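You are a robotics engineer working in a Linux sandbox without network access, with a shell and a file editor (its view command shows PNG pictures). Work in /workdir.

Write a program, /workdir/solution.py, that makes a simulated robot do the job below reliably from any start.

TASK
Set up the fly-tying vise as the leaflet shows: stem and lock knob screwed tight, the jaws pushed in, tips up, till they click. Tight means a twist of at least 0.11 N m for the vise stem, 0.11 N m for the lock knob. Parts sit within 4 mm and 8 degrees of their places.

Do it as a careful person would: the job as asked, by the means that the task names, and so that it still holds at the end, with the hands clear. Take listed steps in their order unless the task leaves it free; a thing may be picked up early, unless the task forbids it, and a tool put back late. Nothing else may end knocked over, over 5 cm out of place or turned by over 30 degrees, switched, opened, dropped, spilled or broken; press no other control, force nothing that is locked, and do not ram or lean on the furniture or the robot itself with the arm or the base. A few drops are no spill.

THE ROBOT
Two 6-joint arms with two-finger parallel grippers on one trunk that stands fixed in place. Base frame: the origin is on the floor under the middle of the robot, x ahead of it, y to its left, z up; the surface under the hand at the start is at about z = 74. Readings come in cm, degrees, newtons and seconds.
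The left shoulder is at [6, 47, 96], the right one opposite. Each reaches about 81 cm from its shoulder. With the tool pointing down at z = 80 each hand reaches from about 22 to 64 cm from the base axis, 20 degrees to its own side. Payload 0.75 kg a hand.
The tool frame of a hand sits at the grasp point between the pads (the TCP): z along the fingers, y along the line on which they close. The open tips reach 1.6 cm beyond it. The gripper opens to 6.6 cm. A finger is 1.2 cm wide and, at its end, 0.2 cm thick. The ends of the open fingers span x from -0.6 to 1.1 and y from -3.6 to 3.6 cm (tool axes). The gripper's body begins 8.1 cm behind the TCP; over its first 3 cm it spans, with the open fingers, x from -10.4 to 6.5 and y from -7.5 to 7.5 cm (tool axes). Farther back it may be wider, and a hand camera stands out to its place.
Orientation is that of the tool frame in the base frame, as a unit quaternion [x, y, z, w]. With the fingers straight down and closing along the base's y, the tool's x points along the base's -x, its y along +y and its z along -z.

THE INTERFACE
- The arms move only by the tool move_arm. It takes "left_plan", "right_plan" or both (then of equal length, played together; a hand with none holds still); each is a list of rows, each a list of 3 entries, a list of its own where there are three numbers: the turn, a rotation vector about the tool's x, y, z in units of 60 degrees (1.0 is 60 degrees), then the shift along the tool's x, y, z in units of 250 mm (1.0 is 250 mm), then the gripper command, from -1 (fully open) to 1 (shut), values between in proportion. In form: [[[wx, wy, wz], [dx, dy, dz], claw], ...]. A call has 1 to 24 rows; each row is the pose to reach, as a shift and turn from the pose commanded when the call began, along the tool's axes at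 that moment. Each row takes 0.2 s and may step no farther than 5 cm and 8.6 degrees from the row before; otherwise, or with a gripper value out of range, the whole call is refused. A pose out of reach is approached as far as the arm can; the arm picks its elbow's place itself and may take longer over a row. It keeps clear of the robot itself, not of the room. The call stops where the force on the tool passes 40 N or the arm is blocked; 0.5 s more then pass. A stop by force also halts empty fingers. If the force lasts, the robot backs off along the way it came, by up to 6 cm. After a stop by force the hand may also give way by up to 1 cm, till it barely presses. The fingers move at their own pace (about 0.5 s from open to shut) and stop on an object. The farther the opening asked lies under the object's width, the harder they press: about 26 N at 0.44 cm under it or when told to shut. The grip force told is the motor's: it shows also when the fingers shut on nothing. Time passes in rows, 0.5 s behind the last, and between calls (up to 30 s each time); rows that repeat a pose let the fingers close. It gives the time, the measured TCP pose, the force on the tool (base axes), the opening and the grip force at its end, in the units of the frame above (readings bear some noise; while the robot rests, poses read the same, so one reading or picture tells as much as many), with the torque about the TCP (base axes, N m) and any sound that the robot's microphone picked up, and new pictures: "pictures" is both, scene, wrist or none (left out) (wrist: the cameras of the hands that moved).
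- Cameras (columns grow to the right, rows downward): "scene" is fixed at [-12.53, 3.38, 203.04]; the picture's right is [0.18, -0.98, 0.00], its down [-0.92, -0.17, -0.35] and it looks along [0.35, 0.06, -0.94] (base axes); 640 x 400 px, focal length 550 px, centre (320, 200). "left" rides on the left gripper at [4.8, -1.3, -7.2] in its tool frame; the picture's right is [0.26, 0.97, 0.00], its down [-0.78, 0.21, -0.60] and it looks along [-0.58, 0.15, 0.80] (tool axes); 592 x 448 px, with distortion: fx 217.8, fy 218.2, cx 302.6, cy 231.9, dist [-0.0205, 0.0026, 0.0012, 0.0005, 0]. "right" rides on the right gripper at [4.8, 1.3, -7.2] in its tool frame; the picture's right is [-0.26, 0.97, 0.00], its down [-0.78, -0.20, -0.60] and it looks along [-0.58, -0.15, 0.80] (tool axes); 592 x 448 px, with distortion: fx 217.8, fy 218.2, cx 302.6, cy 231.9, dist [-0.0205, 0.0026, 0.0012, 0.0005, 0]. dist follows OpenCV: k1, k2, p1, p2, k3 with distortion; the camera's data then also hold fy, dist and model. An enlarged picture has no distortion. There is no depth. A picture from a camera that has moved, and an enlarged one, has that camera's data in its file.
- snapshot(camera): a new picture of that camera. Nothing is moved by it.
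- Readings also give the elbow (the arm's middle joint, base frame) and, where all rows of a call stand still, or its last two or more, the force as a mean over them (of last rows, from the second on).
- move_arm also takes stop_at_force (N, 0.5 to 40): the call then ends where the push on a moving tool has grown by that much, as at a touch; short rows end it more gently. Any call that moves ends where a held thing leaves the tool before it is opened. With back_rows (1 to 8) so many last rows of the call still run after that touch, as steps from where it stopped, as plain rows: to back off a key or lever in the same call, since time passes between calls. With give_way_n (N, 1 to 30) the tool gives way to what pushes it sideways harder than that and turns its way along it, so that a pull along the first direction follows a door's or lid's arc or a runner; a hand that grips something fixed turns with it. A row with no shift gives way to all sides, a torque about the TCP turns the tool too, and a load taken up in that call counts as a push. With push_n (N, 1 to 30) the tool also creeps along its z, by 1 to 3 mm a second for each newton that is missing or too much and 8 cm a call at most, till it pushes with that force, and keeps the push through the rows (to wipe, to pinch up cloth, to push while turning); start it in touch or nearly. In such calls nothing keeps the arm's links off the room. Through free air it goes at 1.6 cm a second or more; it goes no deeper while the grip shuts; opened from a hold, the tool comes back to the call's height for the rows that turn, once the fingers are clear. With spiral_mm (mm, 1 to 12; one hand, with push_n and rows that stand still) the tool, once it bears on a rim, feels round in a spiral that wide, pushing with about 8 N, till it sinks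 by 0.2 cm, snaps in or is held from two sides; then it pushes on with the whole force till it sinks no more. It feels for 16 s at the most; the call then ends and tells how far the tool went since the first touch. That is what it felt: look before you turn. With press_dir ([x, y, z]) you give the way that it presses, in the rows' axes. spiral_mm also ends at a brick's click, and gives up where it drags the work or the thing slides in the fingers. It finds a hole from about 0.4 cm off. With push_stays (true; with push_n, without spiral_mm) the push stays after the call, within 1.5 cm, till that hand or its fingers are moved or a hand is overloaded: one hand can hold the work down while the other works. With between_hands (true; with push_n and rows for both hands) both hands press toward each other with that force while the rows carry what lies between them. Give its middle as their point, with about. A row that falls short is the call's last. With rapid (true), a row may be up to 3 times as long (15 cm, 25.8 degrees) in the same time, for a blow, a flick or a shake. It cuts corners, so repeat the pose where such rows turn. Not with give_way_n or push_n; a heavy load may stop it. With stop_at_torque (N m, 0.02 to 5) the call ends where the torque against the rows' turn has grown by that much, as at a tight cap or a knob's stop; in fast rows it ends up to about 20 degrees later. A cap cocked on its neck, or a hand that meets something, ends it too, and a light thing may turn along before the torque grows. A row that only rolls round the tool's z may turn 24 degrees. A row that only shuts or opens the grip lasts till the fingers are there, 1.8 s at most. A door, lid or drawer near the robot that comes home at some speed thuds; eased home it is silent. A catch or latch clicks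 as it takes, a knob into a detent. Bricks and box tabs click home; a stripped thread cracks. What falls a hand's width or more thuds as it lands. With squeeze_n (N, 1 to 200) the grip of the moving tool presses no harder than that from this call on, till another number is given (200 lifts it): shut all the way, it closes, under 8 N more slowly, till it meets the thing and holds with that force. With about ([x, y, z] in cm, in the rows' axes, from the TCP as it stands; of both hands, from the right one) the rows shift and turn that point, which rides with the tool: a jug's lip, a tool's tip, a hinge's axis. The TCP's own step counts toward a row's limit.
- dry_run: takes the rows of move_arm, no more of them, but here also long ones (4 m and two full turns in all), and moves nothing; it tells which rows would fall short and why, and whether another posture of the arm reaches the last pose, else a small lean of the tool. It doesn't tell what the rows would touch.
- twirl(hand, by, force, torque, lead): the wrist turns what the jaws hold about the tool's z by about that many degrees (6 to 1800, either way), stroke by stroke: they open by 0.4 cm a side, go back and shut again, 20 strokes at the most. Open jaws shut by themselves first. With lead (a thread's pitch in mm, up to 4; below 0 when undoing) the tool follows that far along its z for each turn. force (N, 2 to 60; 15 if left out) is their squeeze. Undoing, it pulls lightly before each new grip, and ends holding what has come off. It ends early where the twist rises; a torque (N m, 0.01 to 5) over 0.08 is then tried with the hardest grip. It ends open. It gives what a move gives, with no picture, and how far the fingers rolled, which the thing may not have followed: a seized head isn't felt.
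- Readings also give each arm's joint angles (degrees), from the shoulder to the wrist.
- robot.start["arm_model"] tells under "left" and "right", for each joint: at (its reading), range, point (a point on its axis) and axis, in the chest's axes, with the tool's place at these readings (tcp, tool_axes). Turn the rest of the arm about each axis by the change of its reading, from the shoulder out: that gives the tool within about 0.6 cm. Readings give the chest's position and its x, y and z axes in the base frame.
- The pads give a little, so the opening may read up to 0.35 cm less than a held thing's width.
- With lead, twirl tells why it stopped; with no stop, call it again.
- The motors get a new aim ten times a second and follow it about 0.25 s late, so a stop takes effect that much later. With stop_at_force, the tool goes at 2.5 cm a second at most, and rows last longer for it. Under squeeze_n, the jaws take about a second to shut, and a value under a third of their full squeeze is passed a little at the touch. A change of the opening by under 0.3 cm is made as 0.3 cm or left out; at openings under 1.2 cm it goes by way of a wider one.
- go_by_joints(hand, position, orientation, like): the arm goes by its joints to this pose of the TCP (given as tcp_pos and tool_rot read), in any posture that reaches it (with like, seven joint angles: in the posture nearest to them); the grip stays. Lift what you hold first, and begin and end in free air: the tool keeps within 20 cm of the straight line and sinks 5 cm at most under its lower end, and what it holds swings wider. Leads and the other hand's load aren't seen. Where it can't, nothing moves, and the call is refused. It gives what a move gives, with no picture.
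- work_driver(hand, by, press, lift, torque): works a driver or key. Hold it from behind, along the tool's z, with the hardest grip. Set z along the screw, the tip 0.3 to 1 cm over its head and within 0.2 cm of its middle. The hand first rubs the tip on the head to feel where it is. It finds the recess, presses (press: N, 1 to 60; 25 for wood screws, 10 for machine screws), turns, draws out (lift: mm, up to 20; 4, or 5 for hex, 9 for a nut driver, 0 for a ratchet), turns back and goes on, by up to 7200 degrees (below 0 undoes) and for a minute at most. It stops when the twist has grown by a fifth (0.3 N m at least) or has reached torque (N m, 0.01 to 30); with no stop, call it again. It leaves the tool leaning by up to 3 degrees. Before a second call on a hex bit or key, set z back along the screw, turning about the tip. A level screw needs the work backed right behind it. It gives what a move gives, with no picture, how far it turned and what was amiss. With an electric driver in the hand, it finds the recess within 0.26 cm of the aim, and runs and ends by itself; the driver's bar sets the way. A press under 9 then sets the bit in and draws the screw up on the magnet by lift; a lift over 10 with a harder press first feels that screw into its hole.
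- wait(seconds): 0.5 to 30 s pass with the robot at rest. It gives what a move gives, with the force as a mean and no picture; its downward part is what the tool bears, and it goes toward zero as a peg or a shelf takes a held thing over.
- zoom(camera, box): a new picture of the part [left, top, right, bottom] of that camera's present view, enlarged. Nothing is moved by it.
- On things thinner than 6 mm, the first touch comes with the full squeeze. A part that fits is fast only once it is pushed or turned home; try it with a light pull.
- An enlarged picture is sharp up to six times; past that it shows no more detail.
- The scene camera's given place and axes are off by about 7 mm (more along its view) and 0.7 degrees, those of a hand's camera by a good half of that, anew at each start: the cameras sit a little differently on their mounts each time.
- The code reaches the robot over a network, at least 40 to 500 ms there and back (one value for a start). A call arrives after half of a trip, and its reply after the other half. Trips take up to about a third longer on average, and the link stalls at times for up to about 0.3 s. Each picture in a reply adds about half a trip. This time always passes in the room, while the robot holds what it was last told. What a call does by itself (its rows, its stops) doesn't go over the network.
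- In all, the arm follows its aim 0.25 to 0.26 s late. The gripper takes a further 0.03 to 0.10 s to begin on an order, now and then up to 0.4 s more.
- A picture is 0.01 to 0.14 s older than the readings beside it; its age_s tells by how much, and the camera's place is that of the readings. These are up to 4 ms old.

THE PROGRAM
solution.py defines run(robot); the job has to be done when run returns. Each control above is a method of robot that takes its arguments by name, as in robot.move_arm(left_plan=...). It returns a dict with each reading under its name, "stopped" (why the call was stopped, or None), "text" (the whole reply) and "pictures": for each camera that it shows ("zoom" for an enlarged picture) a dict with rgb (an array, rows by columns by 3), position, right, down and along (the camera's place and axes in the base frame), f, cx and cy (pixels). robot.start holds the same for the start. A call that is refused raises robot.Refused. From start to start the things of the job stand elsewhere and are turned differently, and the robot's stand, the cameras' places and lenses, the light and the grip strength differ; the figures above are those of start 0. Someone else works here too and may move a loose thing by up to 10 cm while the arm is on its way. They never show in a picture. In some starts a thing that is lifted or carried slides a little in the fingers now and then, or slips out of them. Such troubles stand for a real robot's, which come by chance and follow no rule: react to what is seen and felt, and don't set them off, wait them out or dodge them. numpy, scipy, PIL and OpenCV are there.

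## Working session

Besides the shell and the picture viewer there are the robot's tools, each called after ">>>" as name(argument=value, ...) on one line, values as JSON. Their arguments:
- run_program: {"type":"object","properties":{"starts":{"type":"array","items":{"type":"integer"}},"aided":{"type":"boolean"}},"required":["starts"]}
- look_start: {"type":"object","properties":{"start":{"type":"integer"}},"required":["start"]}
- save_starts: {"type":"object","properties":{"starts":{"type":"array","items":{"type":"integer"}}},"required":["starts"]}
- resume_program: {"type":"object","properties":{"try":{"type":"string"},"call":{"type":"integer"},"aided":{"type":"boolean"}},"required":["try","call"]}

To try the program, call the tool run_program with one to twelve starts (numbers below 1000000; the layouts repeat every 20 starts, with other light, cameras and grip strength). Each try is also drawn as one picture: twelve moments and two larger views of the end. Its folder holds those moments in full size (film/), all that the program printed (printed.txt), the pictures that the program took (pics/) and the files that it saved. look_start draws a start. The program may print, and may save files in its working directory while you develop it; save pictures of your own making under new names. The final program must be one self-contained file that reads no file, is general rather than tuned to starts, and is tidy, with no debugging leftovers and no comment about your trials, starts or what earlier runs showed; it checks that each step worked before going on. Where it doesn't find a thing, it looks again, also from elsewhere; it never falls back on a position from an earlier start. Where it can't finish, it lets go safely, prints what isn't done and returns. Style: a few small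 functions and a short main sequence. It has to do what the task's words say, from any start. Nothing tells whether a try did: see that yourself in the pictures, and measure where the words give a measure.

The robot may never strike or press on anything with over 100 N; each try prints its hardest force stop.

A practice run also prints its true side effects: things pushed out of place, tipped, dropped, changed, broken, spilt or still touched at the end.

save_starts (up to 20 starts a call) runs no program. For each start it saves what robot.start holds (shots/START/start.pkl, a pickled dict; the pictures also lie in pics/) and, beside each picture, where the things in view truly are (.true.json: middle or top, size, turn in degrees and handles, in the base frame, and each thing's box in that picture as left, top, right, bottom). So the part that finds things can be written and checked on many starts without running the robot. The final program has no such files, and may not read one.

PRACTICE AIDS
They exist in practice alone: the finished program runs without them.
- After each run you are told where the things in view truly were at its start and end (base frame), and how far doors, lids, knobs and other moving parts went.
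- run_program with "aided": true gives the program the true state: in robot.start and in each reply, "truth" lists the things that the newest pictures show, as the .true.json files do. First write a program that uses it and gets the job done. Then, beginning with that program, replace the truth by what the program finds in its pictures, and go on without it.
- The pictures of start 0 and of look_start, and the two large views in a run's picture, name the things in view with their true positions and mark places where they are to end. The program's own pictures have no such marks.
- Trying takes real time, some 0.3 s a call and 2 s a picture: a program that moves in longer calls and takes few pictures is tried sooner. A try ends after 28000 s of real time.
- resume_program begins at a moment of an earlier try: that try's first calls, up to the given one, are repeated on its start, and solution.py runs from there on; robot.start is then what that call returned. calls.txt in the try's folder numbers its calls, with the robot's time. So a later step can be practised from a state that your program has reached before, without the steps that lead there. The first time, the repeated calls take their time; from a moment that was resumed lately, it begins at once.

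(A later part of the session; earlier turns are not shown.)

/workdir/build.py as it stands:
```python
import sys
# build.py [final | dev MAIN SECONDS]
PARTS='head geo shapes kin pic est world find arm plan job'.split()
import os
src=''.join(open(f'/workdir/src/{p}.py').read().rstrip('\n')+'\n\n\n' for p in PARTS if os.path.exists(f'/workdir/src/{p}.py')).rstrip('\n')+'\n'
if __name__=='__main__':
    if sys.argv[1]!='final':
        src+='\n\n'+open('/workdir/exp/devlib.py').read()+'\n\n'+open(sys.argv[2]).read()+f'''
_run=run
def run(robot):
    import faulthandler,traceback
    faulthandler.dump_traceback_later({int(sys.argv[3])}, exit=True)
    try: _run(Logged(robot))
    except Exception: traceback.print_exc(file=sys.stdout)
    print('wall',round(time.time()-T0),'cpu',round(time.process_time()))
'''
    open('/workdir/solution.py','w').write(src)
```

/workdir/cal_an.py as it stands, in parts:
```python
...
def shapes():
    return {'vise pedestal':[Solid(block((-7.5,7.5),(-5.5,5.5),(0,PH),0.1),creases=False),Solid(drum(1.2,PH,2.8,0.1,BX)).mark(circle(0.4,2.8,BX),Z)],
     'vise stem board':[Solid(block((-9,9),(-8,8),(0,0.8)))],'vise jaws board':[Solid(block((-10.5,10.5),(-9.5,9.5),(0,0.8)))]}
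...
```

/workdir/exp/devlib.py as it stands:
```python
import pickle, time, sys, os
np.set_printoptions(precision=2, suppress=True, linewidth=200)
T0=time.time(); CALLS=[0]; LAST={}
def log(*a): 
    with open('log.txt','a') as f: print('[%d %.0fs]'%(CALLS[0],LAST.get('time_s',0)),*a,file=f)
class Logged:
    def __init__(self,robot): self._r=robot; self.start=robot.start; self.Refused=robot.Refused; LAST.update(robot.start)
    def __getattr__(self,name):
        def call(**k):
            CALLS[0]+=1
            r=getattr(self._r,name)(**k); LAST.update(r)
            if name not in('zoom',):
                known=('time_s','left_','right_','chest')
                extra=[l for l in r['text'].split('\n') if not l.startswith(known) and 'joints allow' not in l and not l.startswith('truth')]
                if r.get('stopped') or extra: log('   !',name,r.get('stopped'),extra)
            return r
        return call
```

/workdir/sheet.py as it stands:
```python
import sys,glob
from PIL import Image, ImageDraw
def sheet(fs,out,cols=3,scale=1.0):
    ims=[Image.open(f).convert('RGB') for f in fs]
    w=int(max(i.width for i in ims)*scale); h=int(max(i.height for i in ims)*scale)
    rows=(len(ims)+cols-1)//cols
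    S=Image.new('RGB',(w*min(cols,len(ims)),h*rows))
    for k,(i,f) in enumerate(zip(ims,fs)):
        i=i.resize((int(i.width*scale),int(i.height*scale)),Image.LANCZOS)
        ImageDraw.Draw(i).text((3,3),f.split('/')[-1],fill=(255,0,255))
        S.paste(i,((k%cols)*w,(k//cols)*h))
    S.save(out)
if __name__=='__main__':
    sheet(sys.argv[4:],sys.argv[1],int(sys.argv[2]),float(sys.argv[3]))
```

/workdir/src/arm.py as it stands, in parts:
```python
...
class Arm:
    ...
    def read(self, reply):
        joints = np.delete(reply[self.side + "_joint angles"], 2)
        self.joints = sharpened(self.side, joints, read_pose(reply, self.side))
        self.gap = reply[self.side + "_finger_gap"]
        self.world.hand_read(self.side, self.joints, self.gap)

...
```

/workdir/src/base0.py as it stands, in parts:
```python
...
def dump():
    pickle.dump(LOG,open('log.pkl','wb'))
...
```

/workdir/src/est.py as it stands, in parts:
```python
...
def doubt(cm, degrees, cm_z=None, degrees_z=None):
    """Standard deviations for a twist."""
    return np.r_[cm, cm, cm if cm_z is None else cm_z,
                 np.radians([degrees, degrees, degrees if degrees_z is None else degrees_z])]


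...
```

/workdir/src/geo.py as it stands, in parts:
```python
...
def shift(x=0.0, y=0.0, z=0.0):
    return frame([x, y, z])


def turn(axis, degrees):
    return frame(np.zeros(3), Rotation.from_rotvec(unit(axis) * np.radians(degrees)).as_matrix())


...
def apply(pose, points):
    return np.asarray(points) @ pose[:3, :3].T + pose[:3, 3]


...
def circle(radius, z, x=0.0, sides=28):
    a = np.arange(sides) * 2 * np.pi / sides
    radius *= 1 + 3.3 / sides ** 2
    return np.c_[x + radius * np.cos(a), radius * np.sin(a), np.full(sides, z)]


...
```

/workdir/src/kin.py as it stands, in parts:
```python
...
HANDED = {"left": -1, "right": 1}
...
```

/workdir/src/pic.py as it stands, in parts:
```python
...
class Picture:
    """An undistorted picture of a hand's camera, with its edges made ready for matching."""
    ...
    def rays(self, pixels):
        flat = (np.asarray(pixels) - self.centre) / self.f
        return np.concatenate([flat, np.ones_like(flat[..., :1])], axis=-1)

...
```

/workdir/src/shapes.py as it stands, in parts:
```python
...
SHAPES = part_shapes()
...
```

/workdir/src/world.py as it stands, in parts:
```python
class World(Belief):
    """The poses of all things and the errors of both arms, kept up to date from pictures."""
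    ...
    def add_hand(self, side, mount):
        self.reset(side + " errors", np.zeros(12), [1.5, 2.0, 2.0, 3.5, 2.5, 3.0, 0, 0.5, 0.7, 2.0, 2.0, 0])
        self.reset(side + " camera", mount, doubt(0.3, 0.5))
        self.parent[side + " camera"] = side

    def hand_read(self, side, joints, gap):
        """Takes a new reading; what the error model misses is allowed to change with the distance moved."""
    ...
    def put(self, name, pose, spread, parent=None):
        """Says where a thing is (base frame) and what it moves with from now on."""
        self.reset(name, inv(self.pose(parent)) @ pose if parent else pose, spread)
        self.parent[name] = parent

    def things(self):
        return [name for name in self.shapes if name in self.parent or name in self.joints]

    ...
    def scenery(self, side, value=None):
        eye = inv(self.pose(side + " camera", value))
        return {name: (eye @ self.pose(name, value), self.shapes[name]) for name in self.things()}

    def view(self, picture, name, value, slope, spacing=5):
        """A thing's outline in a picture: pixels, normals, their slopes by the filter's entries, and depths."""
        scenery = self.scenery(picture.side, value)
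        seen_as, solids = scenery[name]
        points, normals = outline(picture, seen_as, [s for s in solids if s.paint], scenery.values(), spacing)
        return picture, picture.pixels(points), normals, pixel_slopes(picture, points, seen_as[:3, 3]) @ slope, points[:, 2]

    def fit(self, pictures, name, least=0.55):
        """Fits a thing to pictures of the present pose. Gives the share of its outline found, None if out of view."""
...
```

>>> run_program(starts=[0,2,3,4,5,7,9,10,13,14,17,18])

```text
start 0: the program ran to its end; ended at 25 s after 23 calls; force stops 0; side effects: none; picture: runs/007_start0/film.png
truly, at the start (base frame, cm): vise pedestal middle [41.8, 15.5, 75.4], turned 6.0 degrees; clippings dish middle [31.7, 41.0, 75.8], turned -59.0 degrees; spacer sleeve middle [45.4, 0.1, 74.9], turned 92.0 degrees; bobbin cradle middle [43.2, 32.5, 76.5], turned -161.0 degrees; rotary head middle [30.9, -1.3, 75.9], turned 76.0 degrees; vise stem middle [38.0, -9.5, 83.8], turned -90.0 degrees; lock knob middle [37.4, -19.4, 74.7], turned 163.0 degrees; vise jaws middle [38.3, 42.2, 77.2], turned 98.0 degrees; leaflet middle [62.1, 16.3, 87.3], turned -88.0 degrees; vise stem board middle [34.0, -4.5, 75.0], turned -90.0 degrees; vise jaws board middle [32.8, 39.6, 74.9], turned -59.0 degrees
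truly, at the end (base frame, cm): vise pedestal middle [41.8, 15.5, 75.4], turned 6.0 degrees; clippings dish middle [31.7, 41.0, 75.8], turned -59.0 degrees; spacer sleeve middle [45.4, 0.1, 74.9], turned 92.0 degrees; bobbin cradle middle [43.2, 32.5, 76.5], turned -161.0 degrees; rotary head middle [30.9, -1.3, 75.9], turned 76.0 degrees; vise stem middle [38.0, -9.5, 83.8], turned -90.0 degrees; lock knob middle [37.4, -19.4, 74.7], turned 163.0 degrees; vise jaws middle [38.3, 42.2, 77.2], turned 98.0 degrees; vise jaws board middle [32.8, 39.6, 74.9], turned -59.0 degrees
wall 19 cpu 1

start 2: the program ran to its end; ended at 29 s after 22 calls; force stops 0; side effects: none; picture: runs/007_start2/film.png
truly, at the start (base frame, cm): vise pedestal middle [43.8, 4.7, 75.4], turned 170.0 degrees; clippings dish middle [36.0, 31.4, 75.8], turned -68.0 degrees; spacer sleeve middle [50.4, -8.6, 75.3], turned -78.0 degrees; bobbin cradle middle [31.1, 27.6, 77.2], turned -68.0 degrees; rotary head middle [36.4, -12.3, 75.9], turned 82.0 degrees; vise stem middle [44.8, -19.2, 83.8], turned -81.0 degrees; lock knob middle [42.1, -10.3, 75.5], turned -179.0 degrees; vise jaws middle [42.7, 31.6, 77.2], turned 103.0 degrees; vise stem board middle [40.1, -14.9, 75.0], turned -81.0 degrees; vise jaws board middle [36.9, 29.9, 74.9], turned -68.0 degrees; leaflet middle [67.1, 5.9, 87.3], turned -95.0 degrees
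truly, at the end (base frame, cm): vise pedestal middle [43.8, 4.7, 75.4], turned 170.0 degrees; clippings dish middle [36.0, 31.4, 75.8], turned -68.0 degrees; spacer sleeve middle [50.4, -8.6, 75.3], turned -78.0 degrees; bobbin cradle middle [31.1, 27.6, 77.2], turned -68.0 degrees; rotary head middle [36.4, -12.3, 75.9], turned 82.0 degrees; vise stem middle [44.8, -19.2, 83.8], turned -81.0 degrees; lock knob middle [42.1, -10.3, 75.5], turned -179.0 degrees; vise jaws middle [42.7, 31.6, 77.2], turned 103.0 degrees; vise jaws board middle [36.9, 29.9, 74.9], turned -68.0 degrees
wall 23 cpu 2

start 3: the program ran to its end; ended at 29 s after 22 calls; force stops 0; side effects: none; picture: runs/007_start3/film.png
truly, at the start (base frame, cm): vise pedestal middle [43.1, 12.0, 75.4], turned 69.0 degrees; clippings dish middle [38.7, 38.4, 75.8], turned -82.0 degrees; spacer sleeve middle [42.5, 1.3, 75.7], turned 6.0 degrees; bobbin cradle middle [46.1, 26.3, 76.5], turned 179.0 degrees; rotary head middle [35.2, -7.8, 75.9], turned 79.0 degrees; vise stem middle [42.4, -15.8, 83.8], turned -89.0 degrees; lock knob middle [33.5, -17.0, 75.5], turned -89.0 degrees; vise jaws middle [45.2, 36.9, 77.2], turned 74.0 degrees; vise stem board middle [38.4, -10.9, 75.0], turned -89.0 degrees; vise jaws board middle [39.2, 36.7, 74.9], turned -82.0 degrees; leaflet middle [66.8, 18.8, 87.3], turned -94.0 degrees
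truly, at the end (base frame, cm): vise pedestal middle [43.1, 12.0, 75.4], turned 69.0 degrees; clippings dish middle [38.7, 38.4, 75.8], turned -82.0 degrees; spacer sleeve middle [42.5, 1.3, 75.7], turned 6.0 degrees; bobbin cradle middle [46.1, 26.3, 76.5], turned 179.0 degrees; rotary head middle [35.2, -7.8, 75.9], turned 79.0 degrees; vise stem middle [42.4, -15.8, 83.8], turned -89.0 degrees; lock knob middle [33.5, -17.0, 75.5], turned -89.0 degrees; vise jaws middle [45.2, 36.9, 77.2], turned 74.0 degrees; vise jaws board middle [39.2, 36.7, 74.9], turned -82.0 degrees
wall 22 cpu 2

start 4: the program ran to its end; ended at 21 s after 22 calls; force stops 0; side effects: none; picture: runs/007_start4/film.png
truly, at the start (base frame, cm): vise pedestal middle [40.6, 4.7, 75.4], turned 167.0 degrees; clippings dish middle [42.6, 31.1, 75.8], turned -61.0 degrees; spacer sleeve middle [32.1, -6.3, 74.9], turned -92.0 degrees; bobbin cradle middle [38.2, 26.7, 77.2], turned -61.0 degrees; rotary head middle [40.9, -11.3, 75.9], turned 76.0 degrees; vise stem middle [48.0, -19.5, 83.8], turned -90.0 degrees; lock knob middle [39.0, -24.5, 75.0], turned 75.0 degrees; vise jaws middle [49.1, 32.1, 77.2], turned 110.0 degrees; vise stem board middle [44.0, -14.5, 75.0], turned -90.0 degrees; vise jaws board middle [43.6, 29.7, 74.9], turned -61.0 degrees; leaflet middle [71.0, 0.0, 87.3], turned -89.0 degrees
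truly, at the end (base frame, cm): vise pedestal middle [40.6, 4.7, 75.4], turned 167.0 degrees; clippings dish middle [42.6, 31.1, 75.8], turned -61.0 degrees; spacer sleeve middle [32.1, -6.3, 74.9], turned -92.0 degrees; bobbin cradle middle [38.2, 26.7, 77.2], turned -61.0 degrees; rotary head middle [40.9, -11.3, 75.9], turned 76.0 degrees; vise stem middle [48.0, -19.5, 83.8], turned -90.0 degrees; lock knob middle [39.0, -24.5, 75.0], turned 75.0 degrees; vise jaws middle [49.1, 32.1, 77.2], turned 110.0 degrees; vise jaws board middle [43.6, 29.7, 74.9], turned -61.0 degrees
wall 19 cpu 2

start 5: the program ran to its end; ended at 31 s after 22 calls; force stops 0; side effects: none; picture: runs/007_start5/film.png
truly, at the start (base frame, cm): vise pedestal middle [45.2, 12.2, 75.4], turned -1.0 degrees; clippings dish middle [44.3, 41.1, 75.8], turned -80.0 degrees; spacer sleeve middle [51.3, -1.2, 78.0], turned -99.0 degrees; bobbin cradle middle [38.7, 38.4, 77.2], turned -80.0 degrees; rotary head middle [40.9, -6.3, 75.9], turned 71.0 degrees; vise stem middle [48.0, -14.5, 83.8], turned -90.0 degrees; lock knob middle [41.1, -19.5, 74.9], turned 84.0 degrees; vise jaws middle [50.9, 39.9, 77.2], turned 91.0 degrees; vise stem board middle [44.0, -9.5, 75.0], turned -90.0 degrees; vise jaws board middle [44.8, 39.4, 74.9], turned -80.0 degrees; leaflet middle [68.1, 4.5, 87.3], turned -92.0 degrees
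truly, at the end (base frame, cm): vise pedestal middle [45.2, 12.2, 75.4], turned -1.0 degrees; clippings dish middle [44.3, 41.1, 75.8], turned -80.0 degrees; spacer sleeve middle [51.3, -1.2, 78.0], turned -99.0 degrees; bobbin cradle middle [38.7, 38.4, 77.2], turned -80.0 degrees; rotary head middle [40.9, -6.3, 75.9], turned 71.0 degrees; vise stem middle [48.0, -14.5, 83.8], turned -90.0 degrees; lock knob middle [41.1, -19.5, 74.9], turned 84.0 degrees; vise jaws middle [50.9, 39.9, 77.2], turned 91.0 degrees; vise jaws board middle [44.8, 39.4, 74.9], turned -80.0 degrees
wall 21 cpu 1

start 7: the program ran to its end; ended at 29 s after 22 calls; force stops 0; side effects: none; picture: runs/007_start7/film.png
truly, at the start (base frame, cm): vise pedestal middle [40.3, 18.3, 75.4], turned -11.0 degrees; clippings dish middle [31.6, 43.1, 75.8], turned 31.0 degrees; spacer sleeve middle [34.5, -8.5, 78.0], turned -75.0 degrees; bobbin cradle middle [36.2, 34.1, 76.9], turned 175.0 degrees; rotary head middle [36.5, -1.3, 75.9], turned 78.0 degrees; vise stem middle [43.4, -9.7, 83.8], turned -92.0 degrees; lock knob middle [35.6, -14.9, 75.2], turned 175.0 degrees; vise jaws middle [42.9, 41.3, 77.2], turned 75.0 degrees; vise stem board middle [39.6, -4.5, 75.0], turned -92.0 degrees; leaflet middle [64.6, 15.3, 87.3], turned -81.0 degrees; vise jaws board middle [36.9, 42.4, 74.9], turned -94.0 degrees
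truly, at the end (base frame, cm): vise pedestal middle [40.3, 18.3, 75.4], turned -11.0 degrees; clippings dish middle [31.6, 43.1, 75.8], turned 31.0 degrees; spacer sleeve middle [34.5, -8.5, 78.0], turned -75.0 degrees; bobbin cradle middle [36.2, 34.1, 76.9], turned 175.0 degrees; rotary head middle [36.5, -1.3, 75.9], turned 78.0 degrees; vise stem middle [43.4, -9.7, 83.8], turned -92.0 degrees; lock knob middle [35.6, -14.9, 75.2], turned 175.0 degrees; vise jaws middle [42.9, 41.3, 77.2], turned 75.0 degrees; vise jaws board middle [36.9, 42.4, 74.9], turned -94.0 degrees
wall 20 cpu 1

start 9: the program ran to its end; ended at 26 s after 23 calls; force stops 0; side effects: none; picture: runs/007_start9/film.png
truly, at the start (base frame, cm): vise pedestal middle [52.4, 16.7, 75.4], turned -74.0 degrees; clippings dish middle [39.1, 46.8, 75.8], turned -75.0 degrees; spacer sleeve middle [36.3, -6.1, 78.0], turned 104.0 degrees; bobbin cradle middle [50.3, 32.9, 76.1], turned -165.0 degrees; rotary head middle [41.0, -5.1, 75.9], turned 101.0 degrees; vise stem middle [50.0, -11.1, 83.8], turned -75.0 degrees; lock knob middle [42.4, -12.9, 75.5], turned 91.0 degrees; vise jaws middle [45.7, 46.1, 77.2], turned 87.0 degrees; vise stem board middle [44.8, -7.3, 75.0], turned -75.0 degrees; vise jaws board middle [39.8, 45.1, 74.9], turned -75.0 degrees; leaflet middle [71.8, 16.1, 87.3], turned -90.0 degrees
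truly, at the end (base frame, cm): vise pedestal middle [52.4, 16.7, 75.4], turned -74.0 degrees; clippings dish middle [39.1, 46.8, 75.8], turned -75.0 degrees; spacer sleeve middle [36.3, -6.1, 78.0], turned 104.0 degrees; bobbin cradle middle [50.3, 32.9, 76.1], turned -165.0 degrees; rotary head middle [41.0, -5.1, 75.9], turned 101.0 degrees; vise stem middle [50.0, -11.1, 83.8], turned -75.0 degrees; lock knob middle [42.4, -12.9, 75.5], turned 91.0 degrees; vise jaws middle [45.7, 46.1, 77.2], turned 87.0 degrees; vise jaws board middle [39.8, 45.1, 74.9], turned -75.0 degrees
wall 20 cpu 1

start 10: the program ran to its end; ended at 26 s after 22 calls; force stops 0; side effects: none; picture: runs/007_start10/film.png
truly, at the start (base frame, cm): vise pedestal middle [49.7, 12.7, 75.4], turned -14.0 degrees; clippings dish middle [36.4, 36.1, 75.8], turned -108.0 degrees; spacer sleeve middle [50.8, -3.7, 78.0], turned -38.0 degrees; bobbin cradle middle [36.9, 27.5, 76.9], turned 0.0 degrees; rotary head middle [40.9, -6.3, 75.9], turned 74.0 degrees; vise stem middle [48.0, -14.5, 83.8], turned -90.0 degrees; lock knob middle [36.4, -15.4, 75.5], turned -55.0 degrees; vise jaws middle [42.9, 35.3, 77.2], turned 56.0 degrees; vise stem board middle [44.0, -9.5, 75.0], turned -90.0 degrees; vise jaws board middle [36.9, 36.3, 74.9], turned -94.0 degrees; leaflet middle [70.3, 13.4, 87.3], turned -92.0 degrees
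truly, at the end (base frame, cm): vise pedestal middle [49.7, 12.7, 75.4], turned -14.0 degrees; clippings dish middle [36.4, 36.1, 75.8], turned -108.0 degrees; spacer sleeve middle [50.8, -3.7, 78.0], turned -38.0 degrees; bobbin cradle middle [36.9, 27.5, 76.9], turned 0.0 degrees; rotary head middle [40.9, -6.3, 75.9], turned 74.0 degrees; vise stem middle [48.0, -14.5, 83.8], turned -90.0 degrees; lock knob middle [36.4, -15.4, 75.5], turned -55.0 degrees; vise jaws middle [42.9, 35.3, 77.2], turned 56.0 degrees; vise jaws board middle [36.9, 36.3, 74.9], turned -94.0 degrees
wall 21 cpu 2

start 13: the program ran to its end; ended at 23 s after 22 calls; force stops 0; side effects: none; picture: runs/007_start13/film.png
truly, at the start (base frame, cm): vise pedestal middle [35.5, 14.6, 75.4], turned 100.0 degrees; clippings dish middle [52.6, 36.4, 75.4], turned 179.0 degrees; spacer sleeve middle [32.6, 0.4, 77.2], turned 41.0 degrees; bobbin cradle middle [32.4, 36.9, 77.2], turned -78.0 degrees; rotary head middle [37.8, -6.9, 75.9], turned 77.0 degrees; vise stem middle [44.7, -15.3, 83.8], turned -92.0 degrees; lock knob middle [35.7, -16.0, 75.5], turned -92.0 degrees; vise jaws middle [44.5, 38.9, 77.2], turned 88.0 degrees; vise stem board middle [40.9, -10.2, 75.0], turned -92.0 degrees; vise jaws board middle [38.5, 38.2, 74.9], turned -78.0 degrees; leaflet middle [66.4, 5.1, 87.3], turned -83.0 degrees
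truly, at the end (base frame, cm): vise pedestal middle [35.5, 14.6, 75.4], turned 100.0 degrees; clippings dish middle [52.6, 36.4, 75.4], turned 179.0 degrees; spacer sleeve middle [32.6, 0.4, 77.2], turned 41.0 degrees; bobbin cradle middle [32.4, 36.9, 77.2], turned -78.0 degrees; rotary head middle [37.8, -6.9, 75.9], turned 77.0 degrees; vise stem middle [44.7, -15.3, 83.8], turned -92.0 degrees; lock knob middle [35.7, -16.0, 75.5], turned -92.0 degrees; vise jaws middle [44.5, 38.9, 77.2], turned 88.0 degrees; vise jaws board middle [38.5, 38.2, 74.9], turned -78.0 degrees
wall 19 cpu 2

start 14: the program ran to its end; ended at 22 s after 22 calls; force stops 0; side effects: none; picture: runs/007_start14/film.png
truly, at the start (base frame, cm): vise pedestal middle [47.9, 12.7, 75.4], turned -153.0 degrees; clippings dish middle [58.9, 40.0, 75.0], turned -42.0 degrees; spacer sleeve middle [48.0, -0.4, 78.0], turned -150.0 degrees; bobbin cradle middle [36.9, 37.4, 77.2], turned -88.0 degrees; rotary head middle [41.3, -7.0, 75.9], turned 90.0 degrees; vise stem middle [50.3, -13.0, 83.8], turned -75.0 degrees; lock knob middle [42.4, -13.8, 75.5], turned -58.0 degrees; vise jaws middle [49.1, 37.2, 77.2], turned 83.0 degrees; vise stem board middle [45.2, -9.2, 75.0], turned -75.0 degrees
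truly, at the end (base frame, cm): vise pedestal middle [47.9, 12.7, 75.4], turned -153.0 degrees; clippings dish middle [58.9, 40.0, 75.0], turned -42.0 degrees; spacer sleeve middle [48.0, -0.4, 78.0], turned -150.0 degrees; bobbin cradle middle [36.9, 37.4, 77.2], turned -88.0 degrees; rotary head middle [41.3, -7.0, 75.9], turned 90.0 degrees; vise stem middle [50.3, -13.0, 83.8], turned -75.0 degrees; lock knob middle [42.4, -13.8, 75.5], turned -58.0 degrees; vise jaws middle [49.1, 37.2, 77.2], turned 83.0 degrees; vise jaws board middle [43.1, 37.6, 74.9], turned -88.0 degrees
wall 19 cpu 2

start 17: the program ran to its end; ended at 27 s after 22 calls; force stops 0; side effects: none; picture: runs/007_start17/film.png
truly, at the start (base frame, cm): vise pedestal middle [36.3, 16.0, 75.4], turned -178.0 degrees; clippings dish middle [53.7, 48.2, 75.0], turned 66.0 degrees; spacer sleeve middle [44.9, 4.7, 78.0], turned -106.0 degrees; bobbin cradle middle [34.9, 43.8, 76.9], turned -171.0 degrees; rotary head middle [36.0, 0.1, 75.9], turned 69.0 degrees; vise stem middle [42.7, -8.4, 83.8], turned -93.0 degrees; lock knob middle [37.5, -10.9, 75.5], turned -93.0 degrees; vise jaws middle [44.0, 41.8, 77.2], turned 77.0 degrees; vise stem board middle [38.9, -3.2, 75.0], turned -93.0 degrees; vise jaws board middle [38.0, 42.9, 74.9], turned -95.0 degrees; leaflet middle [66.0, 11.9, 87.3], turned -76.0 degrees
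truly, at the end (base frame, cm): vise pedestal middle [36.3, 16.0, 75.4], turned -178.0 degrees; clippings dish middle [53.7, 48.2, 75.0], turned 66.0 degrees; spacer sleeve middle [44.9, 4.7, 78.0], turned -106.0 degrees; bobbin cradle middle [34.9, 43.8, 76.9], turned -171.0 degrees; rotary head middle [36.0, 0.1, 75.9], turned 69.0 degrees; vise stem middle [42.7, -8.4, 83.8], turned -93.0 degrees; lock knob middle [37.5, -10.9, 75.5], turned -93.0 degrees; vise jaws middle [44.0, 41.8, 77.2], turned 77.0 degrees; vise jaws board middle [38.0, 42.9, 74.9], turned -95.0 degrees
wall 22 cpu 2

start 18: the program ran to its end; ended at 25 s after 22 calls; force stops 0; side effects: none; picture: runs/007_start18/film.png
truly, at the start (base frame, cm): vise pedestal middle [42.7, 1.1, 75.4], turned -178.0 degrees; clippings dish middle [41.1, 28.3, 75.8], turned -90.0 degrees; spacer sleeve middle [50.2, -11.7, 78.0], turned 12.0 degrees; bobbin cradle middle [41.5, 14.1, 76.5], turned 144.0 degrees; rotary head middle [43.2, -16.5, 75.9], turned 75.0 degrees; vise stem middle [50.1, -24.9, 83.8], turned -92.0 degrees; lock knob middle [39.8, -24.0, 75.5], turned -17.0 degrees; vise jaws middle [47.3, 26.0, 77.2], turned 75.0 degrees; vise stem board middle [46.2, -19.8, 75.0], turned -92.0 degrees; vise jaws board middle [41.3, 26.5, 74.9], turned -90.0 degrees; leaflet middle [65.8, 6.6, 87.3], turned -90.0 degrees
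truly, at the end (base frame, cm): vise pedestal middle [42.7, 1.1, 75.4], turned -178.0 degrees; clippings dish middle [41.1, 28.3, 75.8], turned -90.0 degrees; spacer sleeve middle [50.2, -11.7, 78.0], turned 12.0 degrees; bobbin cradle middle [41.5, 14.1, 76.5], turned 144.0 degrees; rotary head middle [43.2, -16.5, 75.9], turned 75.0 degrees; vise stem middle [50.1, -24.9, 83.8], turned -92.0 degrees; lock knob middle [39.8, -24.0, 75.5], turned -17.0 degrees; vise jaws middle [47.3, 26.0, 77.2], turned 75.0 degrees; vise jaws board middle [41.3, 26.5, 74.9], turned -90.0 degrees; vise stem board middle [46.2, -19.8, 75.0], turned -92.0 degrees
wall 20 cpu 2
```

```bash
cd /workdir; cat runs/007_start2/log.txt; python3 sheet.py v/a.png 5 0.62 runs/007_start2/pics/*zoom.png runs/007_start13/pics/*zoom.png
```

```text
[2 3s] left 35 14 True [49.66 14.85 81.76  0.09 83.58 49.82] [ 33.95  14.04 100.01] [-0.27 -0.72  0.48  0.06 -0.15 -0.22]
[5 6s] left 50 14 True [ 46.64  19.52  78.81 -11.22  71.84  49.1 ] [42.21 14.04 98.58] [-0.27  0.65 -0.48 -0.22  0.05 -0.08]
[8 10s] left 50 39 True [10.78 15.87 80.03 -0.13 83.54 25.89] [ 49.24  38.81 100.14] [-0.22 -0.68  0.48  0.22  0.15 -0.22]
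[10 12s] left 35 39 True [ 16.68 -11.05 113.53   0.18  77.13  46.51] [ 34.3   38.46 100.11] [ 0.3  -0.72  0.48  0.04  0.02  0.22]
[13 18s] right 35 -20 True [ 42.52   6.2   94.52   0.13  79.76 -17.61] [ 34.35 -20.94  99.6 ] [ 0.3   0.56 -0.48  0.09  0.11 -0.09]
[16 21s] right 48 -20 True [32.49 26.99 63.05  0.   90.    2.13] [ 47.29 -20.71  99.99] [ 0.    0.65 -0.38 -0.22  0.09  0.22]
[18 24s] right 48 1 True [49.93 32.31 57.49 -1.6  75.32  5.41] [42.61 -4.31 98.93] [ 0.15  0.31  0.37  0.1  -0.15 -0.22]
[20 26s] right 35 1 True [58.52 15.52 84.36  0.42 64.17 -0.98] [31.4  -5.26 98.93] [ 0.3  -0.72  0.48  0.22  0.15 -0.22]
```

View /workdir/v/a.png

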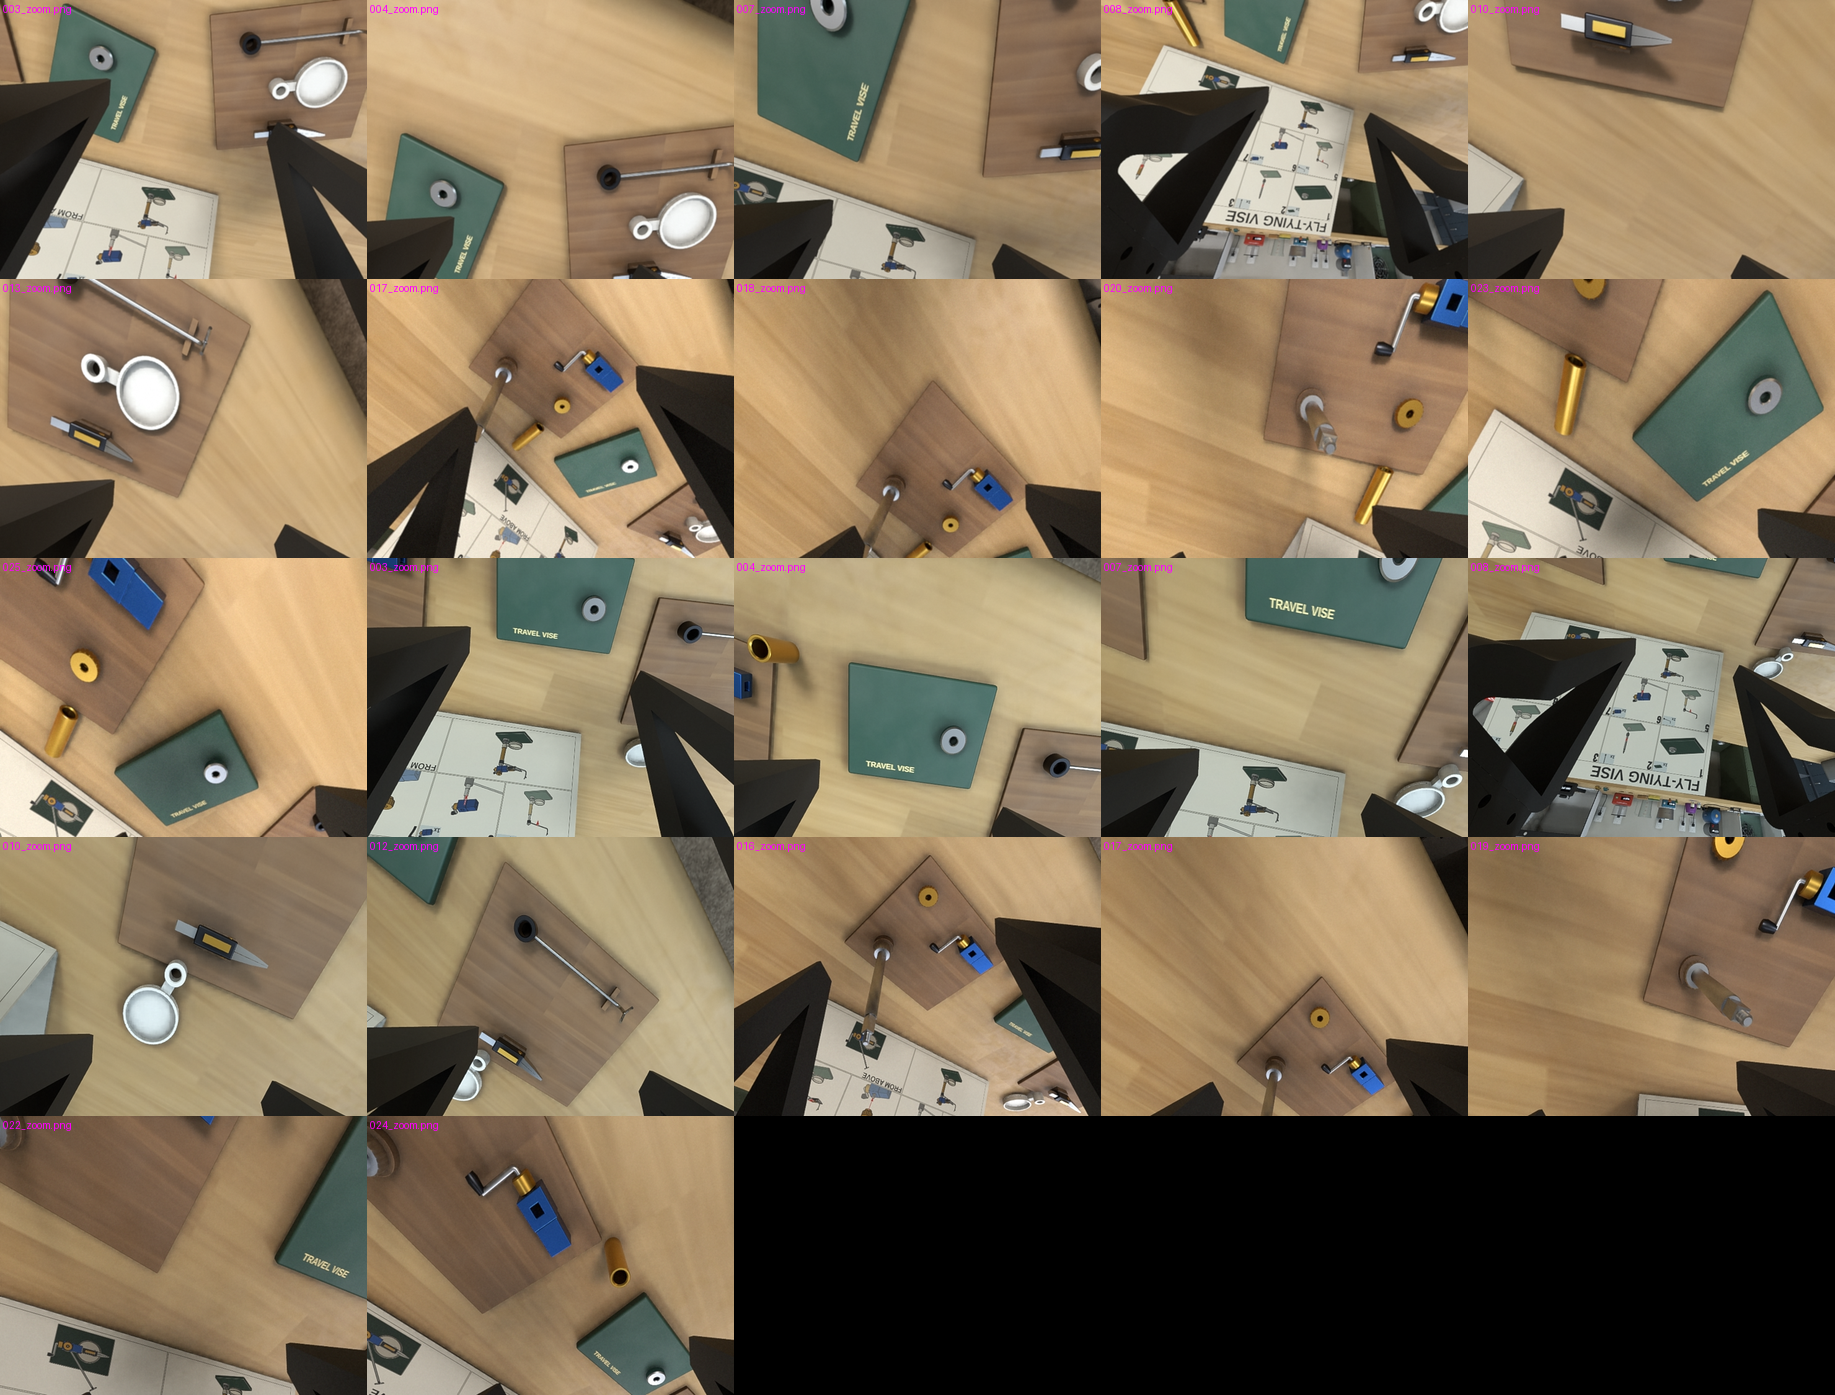

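```bash
cd /workdir; cat > dev1.py <<'E'
import build,json,glob,pickle,time,sys,os
exec(build.src)
from PIL import Image
np.set_printoptions(precision=2, suppress=True, linewidth=190)
NAMES={'vise pedestal':'pedestal','vise stem board':'stem board','vise jaws board':'jaws board','leaflet':'leaflet','clippings dish':'dish','spacer sleeve':'sleeve','bobbin cradle':'cradle','rotary head':'head','vise stem':'stem','lock knob':'knob','vise jaws':'jaws'}
def truth0(s):
    T={}
    for c in ('scene','left','right'):
        for t in json.load(open(f'/workdir/shots/{s%20}/pics/000_{c}.true.json'))['things']: T[NAMES.get(t['name'])]=t
    return T
def init_pose(n,t):
    c=shift(*t['centre']); y=turn(Z,t['yaw'])
    if n=='pedestal': return c@y@turn(Z,180)@shift(-4,0,-1.4)
    if n=='dish': return c@y@turn(Z,180)@shift(-3.75,0,-1)
    if n=='sleeve': return c@y@turn(Y,t['tilt'])@shift(z=-3.25)
    if n=='cradle': return c@y@turn(Y,-t['tilt'])@turn(Z,180)@shift(-6,0,-2.4)
    if n=='head': return c@y@turn(Z,16)@shift(0.35,1.35,-1.1)
    if n=='stem': return c@y@shift(z=-8.8)
    if n=='knob': return c@y@turn(X,t['tilt'])@shift(z=-0.75)
    if n=='jaws': return c@y@turn(Z,9)@shift(-4.6,0,-0.6)
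    if n=='leaflet': return c@y@turn(Z,90)@shift(-9.65,0,-13.3)
    return shift(*t['centre'][:2],74)@y
def middle(name,pose):
    p=np.vstack([s.points for s in SHAPES[name]]); return apply(pose,(p.min(0)+p.max(0))/2)
def draw(W,pic,k=2):
    im=cv2.resize(pic.rgb,None,fx=k,fy=k,interpolation=cv2.INTER_CUBIC)
    for n in W.things():
        if any(s.paint for s in W.shapes[n]):
            for u in W.view(pic,n,W.value,np.zeros((6,1)),4)[1]: cv2.circle(im,tuple(int(x) for x in np.round((u+0.5)*k-0.5)),1,(255,0,0),-1)
    return im
def labels(W,pic,step=3):
    """paint of the nearest solid for a grid of pixels"""
    u=np.stack(np.meshgrid(np.arange(0,592,step),np.arange(0,448,step)),-1); sh=u.shape[:2]; R=pic.rays(u.reshape(-1,2)); best=np.full(len(R),1e9); lab=np.full(len(R),'',object)
    for n,(pose,solids) in W.scenery(pic.side).items():
        b=inv(pose); e=b[:3,3]; r=R@b[:3,:3].T
        for s in solids:
            sl=r@s.planes[:,:3].T+1e-12; m=-(s.planes[:,:3]@e+s.planes[:,3])/sl
            a=np.where(sl<0,m,0).max(1); z=np.where(sl>0,m,1e8).min(1); hit=(a<z)&(a<best)&(a>0); best[hit]=a[hit]; lab[hit]=f'{n if n not in HANDED else "hand"}:{s.paint}'
    return u,lab.reshape(sh)
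E
cat > /tmp/col.py <<'E'
exec(open('/workdir/dev1.py').read())
from scipy import ndimage
out=[]
for run in sorted(glob.glob('runs/007_start*')):
    s=int(run.split('start')[1]); T=truth0(s); M,data=pickle.load(open(run+'/survey.pkl','rb')); W=World()
    for n,t in T.items(): W.put(n,init_pose(n,t),doubt(0.05,0.01,0.003,0.4) if n in('pedestal','stem board','jaws board') else doubt(0.3,2,0.1,5))
    for k,(h,q,gap,d) in enumerate(data):
        if h+' camera' not in W.span: W.add_hand(h,M[h]); W.joints.clear()
        W.hand_read(h,q,gap); pic=Picture(h,d)
        res={n:W.fit([pic],n,0.55) for n in [h]+[n for n in NAMES.values() if n in T]}
        u,lab=labels(W,pic); rgb=cv2.GaussianBlur(pic.rgb,(0,0),0.8)[u[...,1],u[...,0]].astype(float); row={}
        for l in np.unique(lab):
            n=l.split(':')[0]
            if l and (n=='table' or (res.get(h if n=='hand' else n) or 0)>0.55):
                m=ndimage.binary_erosion(lab==l,iterations=1 if 'steel' not in l else 0) if 'steel' not in l else lab==l
                if m.sum()>3: row[l]=rgb[m][::max(1,m.sum()//150)]
        out.append((s,k,h,row))
pickle.dump(out,open('v/col.pkl','wb'))
E
time timeout 580 python3 /tmp/col.py; cat > /tmp/col2.py <<'E'
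import pickle,numpy as np
np.set_printoptions(precision=2, suppress=True, linewidth=190)
out=pickle.load(open('/workdir/v/col.pkl','rb'))
def feat(c):
    l=np.log(c+8); return np.stack([l.mean(-1),l[...,0]-l[...,1],l[...,1]-l[...,2]],-1)
from itertools import groupby
for (s,h),g in groupby(out,lambda o:(o[0],o[2])):
    f=np.array([np.median(feat(o[3]['table:None']),0) for o in g]); print(s,h,f[:,0],f[:,1],f[:,2])
E
python3 /tmp/col2.py
```

```text
0 left [5.11 5.07 5.08 5.12 5.15 5.15] [0.17 0.15 0.18 0.16 0.16 0.16] [0.29 0.27 0.3  0.28 0.27 0.27]
0 right [4.98 4.96 4.92 4.94 4.94] [0.18 0.17 0.18 0.19 0.17] [0.34 0.33 0.35 0.35 0.3 ]
10 left [5.05 5.09 4.84 4.82 5.02 5.04] [0.16 0.17 0.17 0.17 0.15 0.14] [0.31 0.29 0.31 0.32 0.31 0.28]
10 right [4.78 4.81 4.76 4.75 4.79] [0.18 0.19 0.2  0.18 0.17] [0.31 0.33 0.34 0.3  0.28]
13 left [5.07 5.15 5.05 5.01 5.03 5.05] [0.1  0.1  0.11 0.11 0.1  0.09] [0.27 0.26 0.28 0.29 0.26 0.26]
13 right [4.98 4.97 4.87 4.88 4.97] [0.18 0.18 0.2  0.18 0.17] [0.29 0.32 0.33 0.3  0.28]
14 left [5.18 5.04 5.   4.98 4.82 4.99] [0.11 0.11 0.12 0.12 0.14 0.11] [0.21 0.22 0.23 0.22 0.18 0.2 ]
14 right [4.92 4.86 4.75 4.86 4.91] [0.08 0.09 0.1  0.08 0.08] [0.23 0.24 0.25 0.23 0.23]
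17 left [4.81 4.84 4.73 4.78 4.76 4.84] [0.14 0.13 0.13 0.13 0.13 0.12] [0.29 0.27 0.29 0.28 0.27 0.27]
17 right [4.82 4.82 4.81 4.87 4.8 ] [0.15 0.14 0.15 0.16 0.14] [0.28 0.29 0.29 0.28 0.27]
18 left [5.24 5.08 5.04 5.04 5.11 4.98] [0.16 0.17 0.18 0.17 0.17 0.16] [0.27 0.29 0.31 0.3  0.29 0.27]
18 right [5.01 4.99 4.97 4.98 5.07] [0.17 0.17 0.19 0.17 0.17] [0.31 0.32 0.34 0.31 0.31]
2 left [5.1  5.16 5.   5.05 5.04 5.13] [0.17 0.16 0.17 0.17 0.17 0.16] [0.29 0.28 0.29 0.29 0.29 0.29]
2 right [5.11 5.04 5.02 5.01 5.18] [0.19 0.19 0.21 0.19 0.19] [0.32 0.33 0.34 0.31 0.31]
3 left [5.   5.02 4.92 4.95 5.07 5.08] [0.16 0.15 0.15 0.17 0.15 0.15] [0.31 0.31 0.32 0.35 0.31 0.3 ]
3 right [4.78 4.9  4.76 4.89 4.92] [0.16 0.17 0.17 0.17 0.15] [0.34 0.35 0.35 0.34 0.32]
4 left [5.08 5.08 4.97 5.02 5.14 5.11] [0.13 0.13 0.14 0.14 0.13 0.12] [0.26 0.25 0.28 0.29 0.24 0.23]
4 right [5.01 4.87 4.88 4.98 5.07] [0.11 0.12 0.13 0.11 0.11] [0.25 0.27 0.29 0.25 0.25]
5 left [5.   4.94 4.82 4.8  4.84 4.91] [0.12 0.11 0.13 0.14 0.13 0.11] [0.32 0.31 0.32 0.34 0.33 0.3 ]
5 right [4.85 4.75 4.73 4.69 4.83] [0.23 0.22 0.25 0.23 0.21] [0.39 0.38 0.39 0.38 0.37]
7 left [4.99 4.93 4.75 4.8  4.81 4.82] [0.12 0.11 0.12 0.13 0.12 0.1 ] [0.28 0.27 0.3  0.32 0.28 0.27]
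7 right [4.89 4.8  4.72 4.77 4.84] [0.15 0.15 0.16 0.16 0.14] [0.31 0.3  0.31 0.31 0.3 ]
9 left [4.94 5.02 4.96 4.93 4.86 4.93] [0.14 0.13 0.14 0.14 0.13 0.12] [0.28 0.27 0.29 0.28 0.27 0.26]
9 right [4.91 4.83 4.92 4.84 4.99] [0.14 0.15 0.16 0.15 0.14] [0.27 0.28 0.29 0.27 0.26]
real	1m27.350s
user	2m51.239s
sys	0m2.158s
```

```bash
cd /workdir; cat > /tmp/col2.py <<'E'
import pickle,numpy as np,cv2
np.set_printoptions(precision=2, suppress=True, linewidth=190)
out=pickle.load(open('/workdir/v/col.pkl','rb'))
def feat(c):
    l=np.log(c+8); return np.stack([l.mean(-1),l[...,0]-l[...,1],l[...,1]-l[...,2]],-1)
from itertools import groupby
A={}
for (s,h),g in groupby(out,lambda o:(o[0],o[2])):
    g=list(g); ref=np.median([np.median(feat(o[3]['table:None']),0) for o in g],0)
    for o in g:
        for l,c in o[3].items(): A.setdefault(l,[]).append(feat(c)-ref)
im=np.full((700,1500,3),255,np.uint8)
col={'None':(230,200,120),'brown':(140,70,20),'green':(0,150,0),'white':(0,200,220),'blue':(0,0,255),'brass':(255,0,0),'black':(0,0,0),'steel':(200,0,200)}
for l in sorted(A,key=lambda l:-sum(map(len,A[l]))):
    a=np.vstack(A[l]); print('%-18s %5d'%(l,len(a)),*[np.percentile(a[:,i],[3,15,50,85,97]) for i in range(3)])
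    if l=='hand:None': continue
    for p in a[::len(a)//2500+1]:
        cv2.circle(im,(int(450+p[1]*420),int(380-p[2]*300)),1,col[l.split(':')[1]],-1)
        cv2.circle(im,(int(1350+p[0]*230),int(380-p[2]*300)),1,col[l.split(':')[1]],-1)
cv2.imwrite('/workdir/v/a.png',im[...,::-1])
E
python3 /tmp/col2.py
```

```text
hand:black         20954 [-2.09 -1.51 -1.25 -1.09 -0.94] [-0.17 -0.13 -0.07 -0.02  0.01] [-0.27 -0.22 -0.16 -0.08 -0.01]
table:None         19983 [-0.57 -0.18 -0.    0.12  0.21] [-0.07 -0.02  0.    0.02  0.05] [-0.18 -0.04  0.    0.04  0.07]
pedestal:green     16635 [-1.16 -0.64 -0.48 -0.35 -0.22] [-0.5  -0.47 -0.42 -0.38 -0.18] [-0.26 -0.24 -0.21 -0.16 -0.02]
stem board:brown   15599 [-0.74 -0.47 -0.33 -0.22 -0.13] [0.01 0.03 0.05 0.08 0.1 ] [-0.12 -0.09 -0.05 -0.02  0.02]
leaflet:white      13511 [-0.93 -0.06  0.23  0.36  0.46] [-0.32 -0.17 -0.14 -0.13 -0.11] [-0.25 -0.24 -0.22 -0.19 -0.15]
jaws board:brown   12587 [-0.85 -0.44 -0.28 -0.16 -0.07] [-0.01  0.02  0.04  0.06  0.09] [-0.15 -0.12 -0.08 -0.05 -0.  ]
head:blue          10953 [-2.16 -1.1  -0.62 -0.34 -0.1 ] [-0.94 -0.9  -0.85 -0.46 -0.11] [-0.95 -0.92 -0.88 -0.7  -0.38]
stem:steel          9540 [-0.93 -0.69 -0.48 -0.2   0.22] [-0.22 -0.16 -0.01  0.04  0.07] [-0.36 -0.29 -0.08  0.02  0.05]
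pedestal:steel      8213 [-1.57 -1.03 -0.02  0.35  0.56] [-0.55 -0.37 -0.21 -0.17 -0.15] [-0.37 -0.35 -0.3  -0.21 -0.16]
dish:white          7830 [-0.54 -0.16  0.34  0.48  0.54] [-0.19 -0.18 -0.16 -0.13 -0.08] [-0.31 -0.29 -0.27 -0.23 -0.18]
sleeve:brass        5966 [-2.36 -1.42 -0.98 -0.66 -0.21] [0.03 0.16 0.27 0.31 0.36] [0.02 0.36 0.71 0.92 1.02]
cradle:steel        4769 [-0.72 -0.48 -0.1   0.2   0.35] [-0.19 -0.16 -0.12 -0.01  0.04] [-0.31 -0.29 -0.24 -0.09  0.  ]
jaws:steel          4512 [-0.9  -0.57 -0.1   0.34  0.52] [-0.24 -0.2  -0.16 -0.04  0.06] [-0.36 -0.33 -0.28 -0.17 -0.04]
cradle:black        4342 [-2.75 -2.38 -1.47 -0.99 -0.61] [-0.26 -0.21 -0.12  0.07  0.13] [-0.43 -0.39 -0.29 -0.01  0.07]
knob:brass          3238 [-1.94 -0.86 -0.4  -0.11  0.09] [0.01 0.04 0.08 0.17 0.31] [0.34 0.42 0.49 0.59 0.77]
hand:None           2966 [-2.21 -1.95 -1.64 -0.92  0.18] [-0.25 -0.17 -0.12 -0.05  0.01] [-0.31 -0.25 -0.2  -0.1   0.02]
head:brass          2271 [-1.18 -0.93 -0.46  0.06  0.41] [-0.09  0.01  0.09  0.2   0.27] [-0.06  0.35  0.53  0.69  0.87]
head:steel          2229 [-0.75 -0.54 -0.1   0.26  0.46] [-0.22 -0.2  -0.16 -0.07  0.01] [-0.36 -0.33 -0.28 -0.17 -0.1 ]
jaws:black          2202 [-1.94 -1.65 -1.15 -0.83 -0.5 ] [-0.27 -0.23 -0.17  0.05  0.13] [-0.43 -0.4  -0.34 -0.06  0.18]
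head:black           956 [-1.74 -1.44 -1.01 -0.65 -0.3 ] [-0.26 -0.23 -0.19 -0.12 -0.03] [-0.43 -0.41 -0.37 -0.3  -0.18]
jaws:brass           732 [-0.44 -0.37 -0.18  0.1   0.31] [-0.09 -0.01  0.03  0.09  0.1 ] [0.27 0.36 0.45 0.51 0.57]
```

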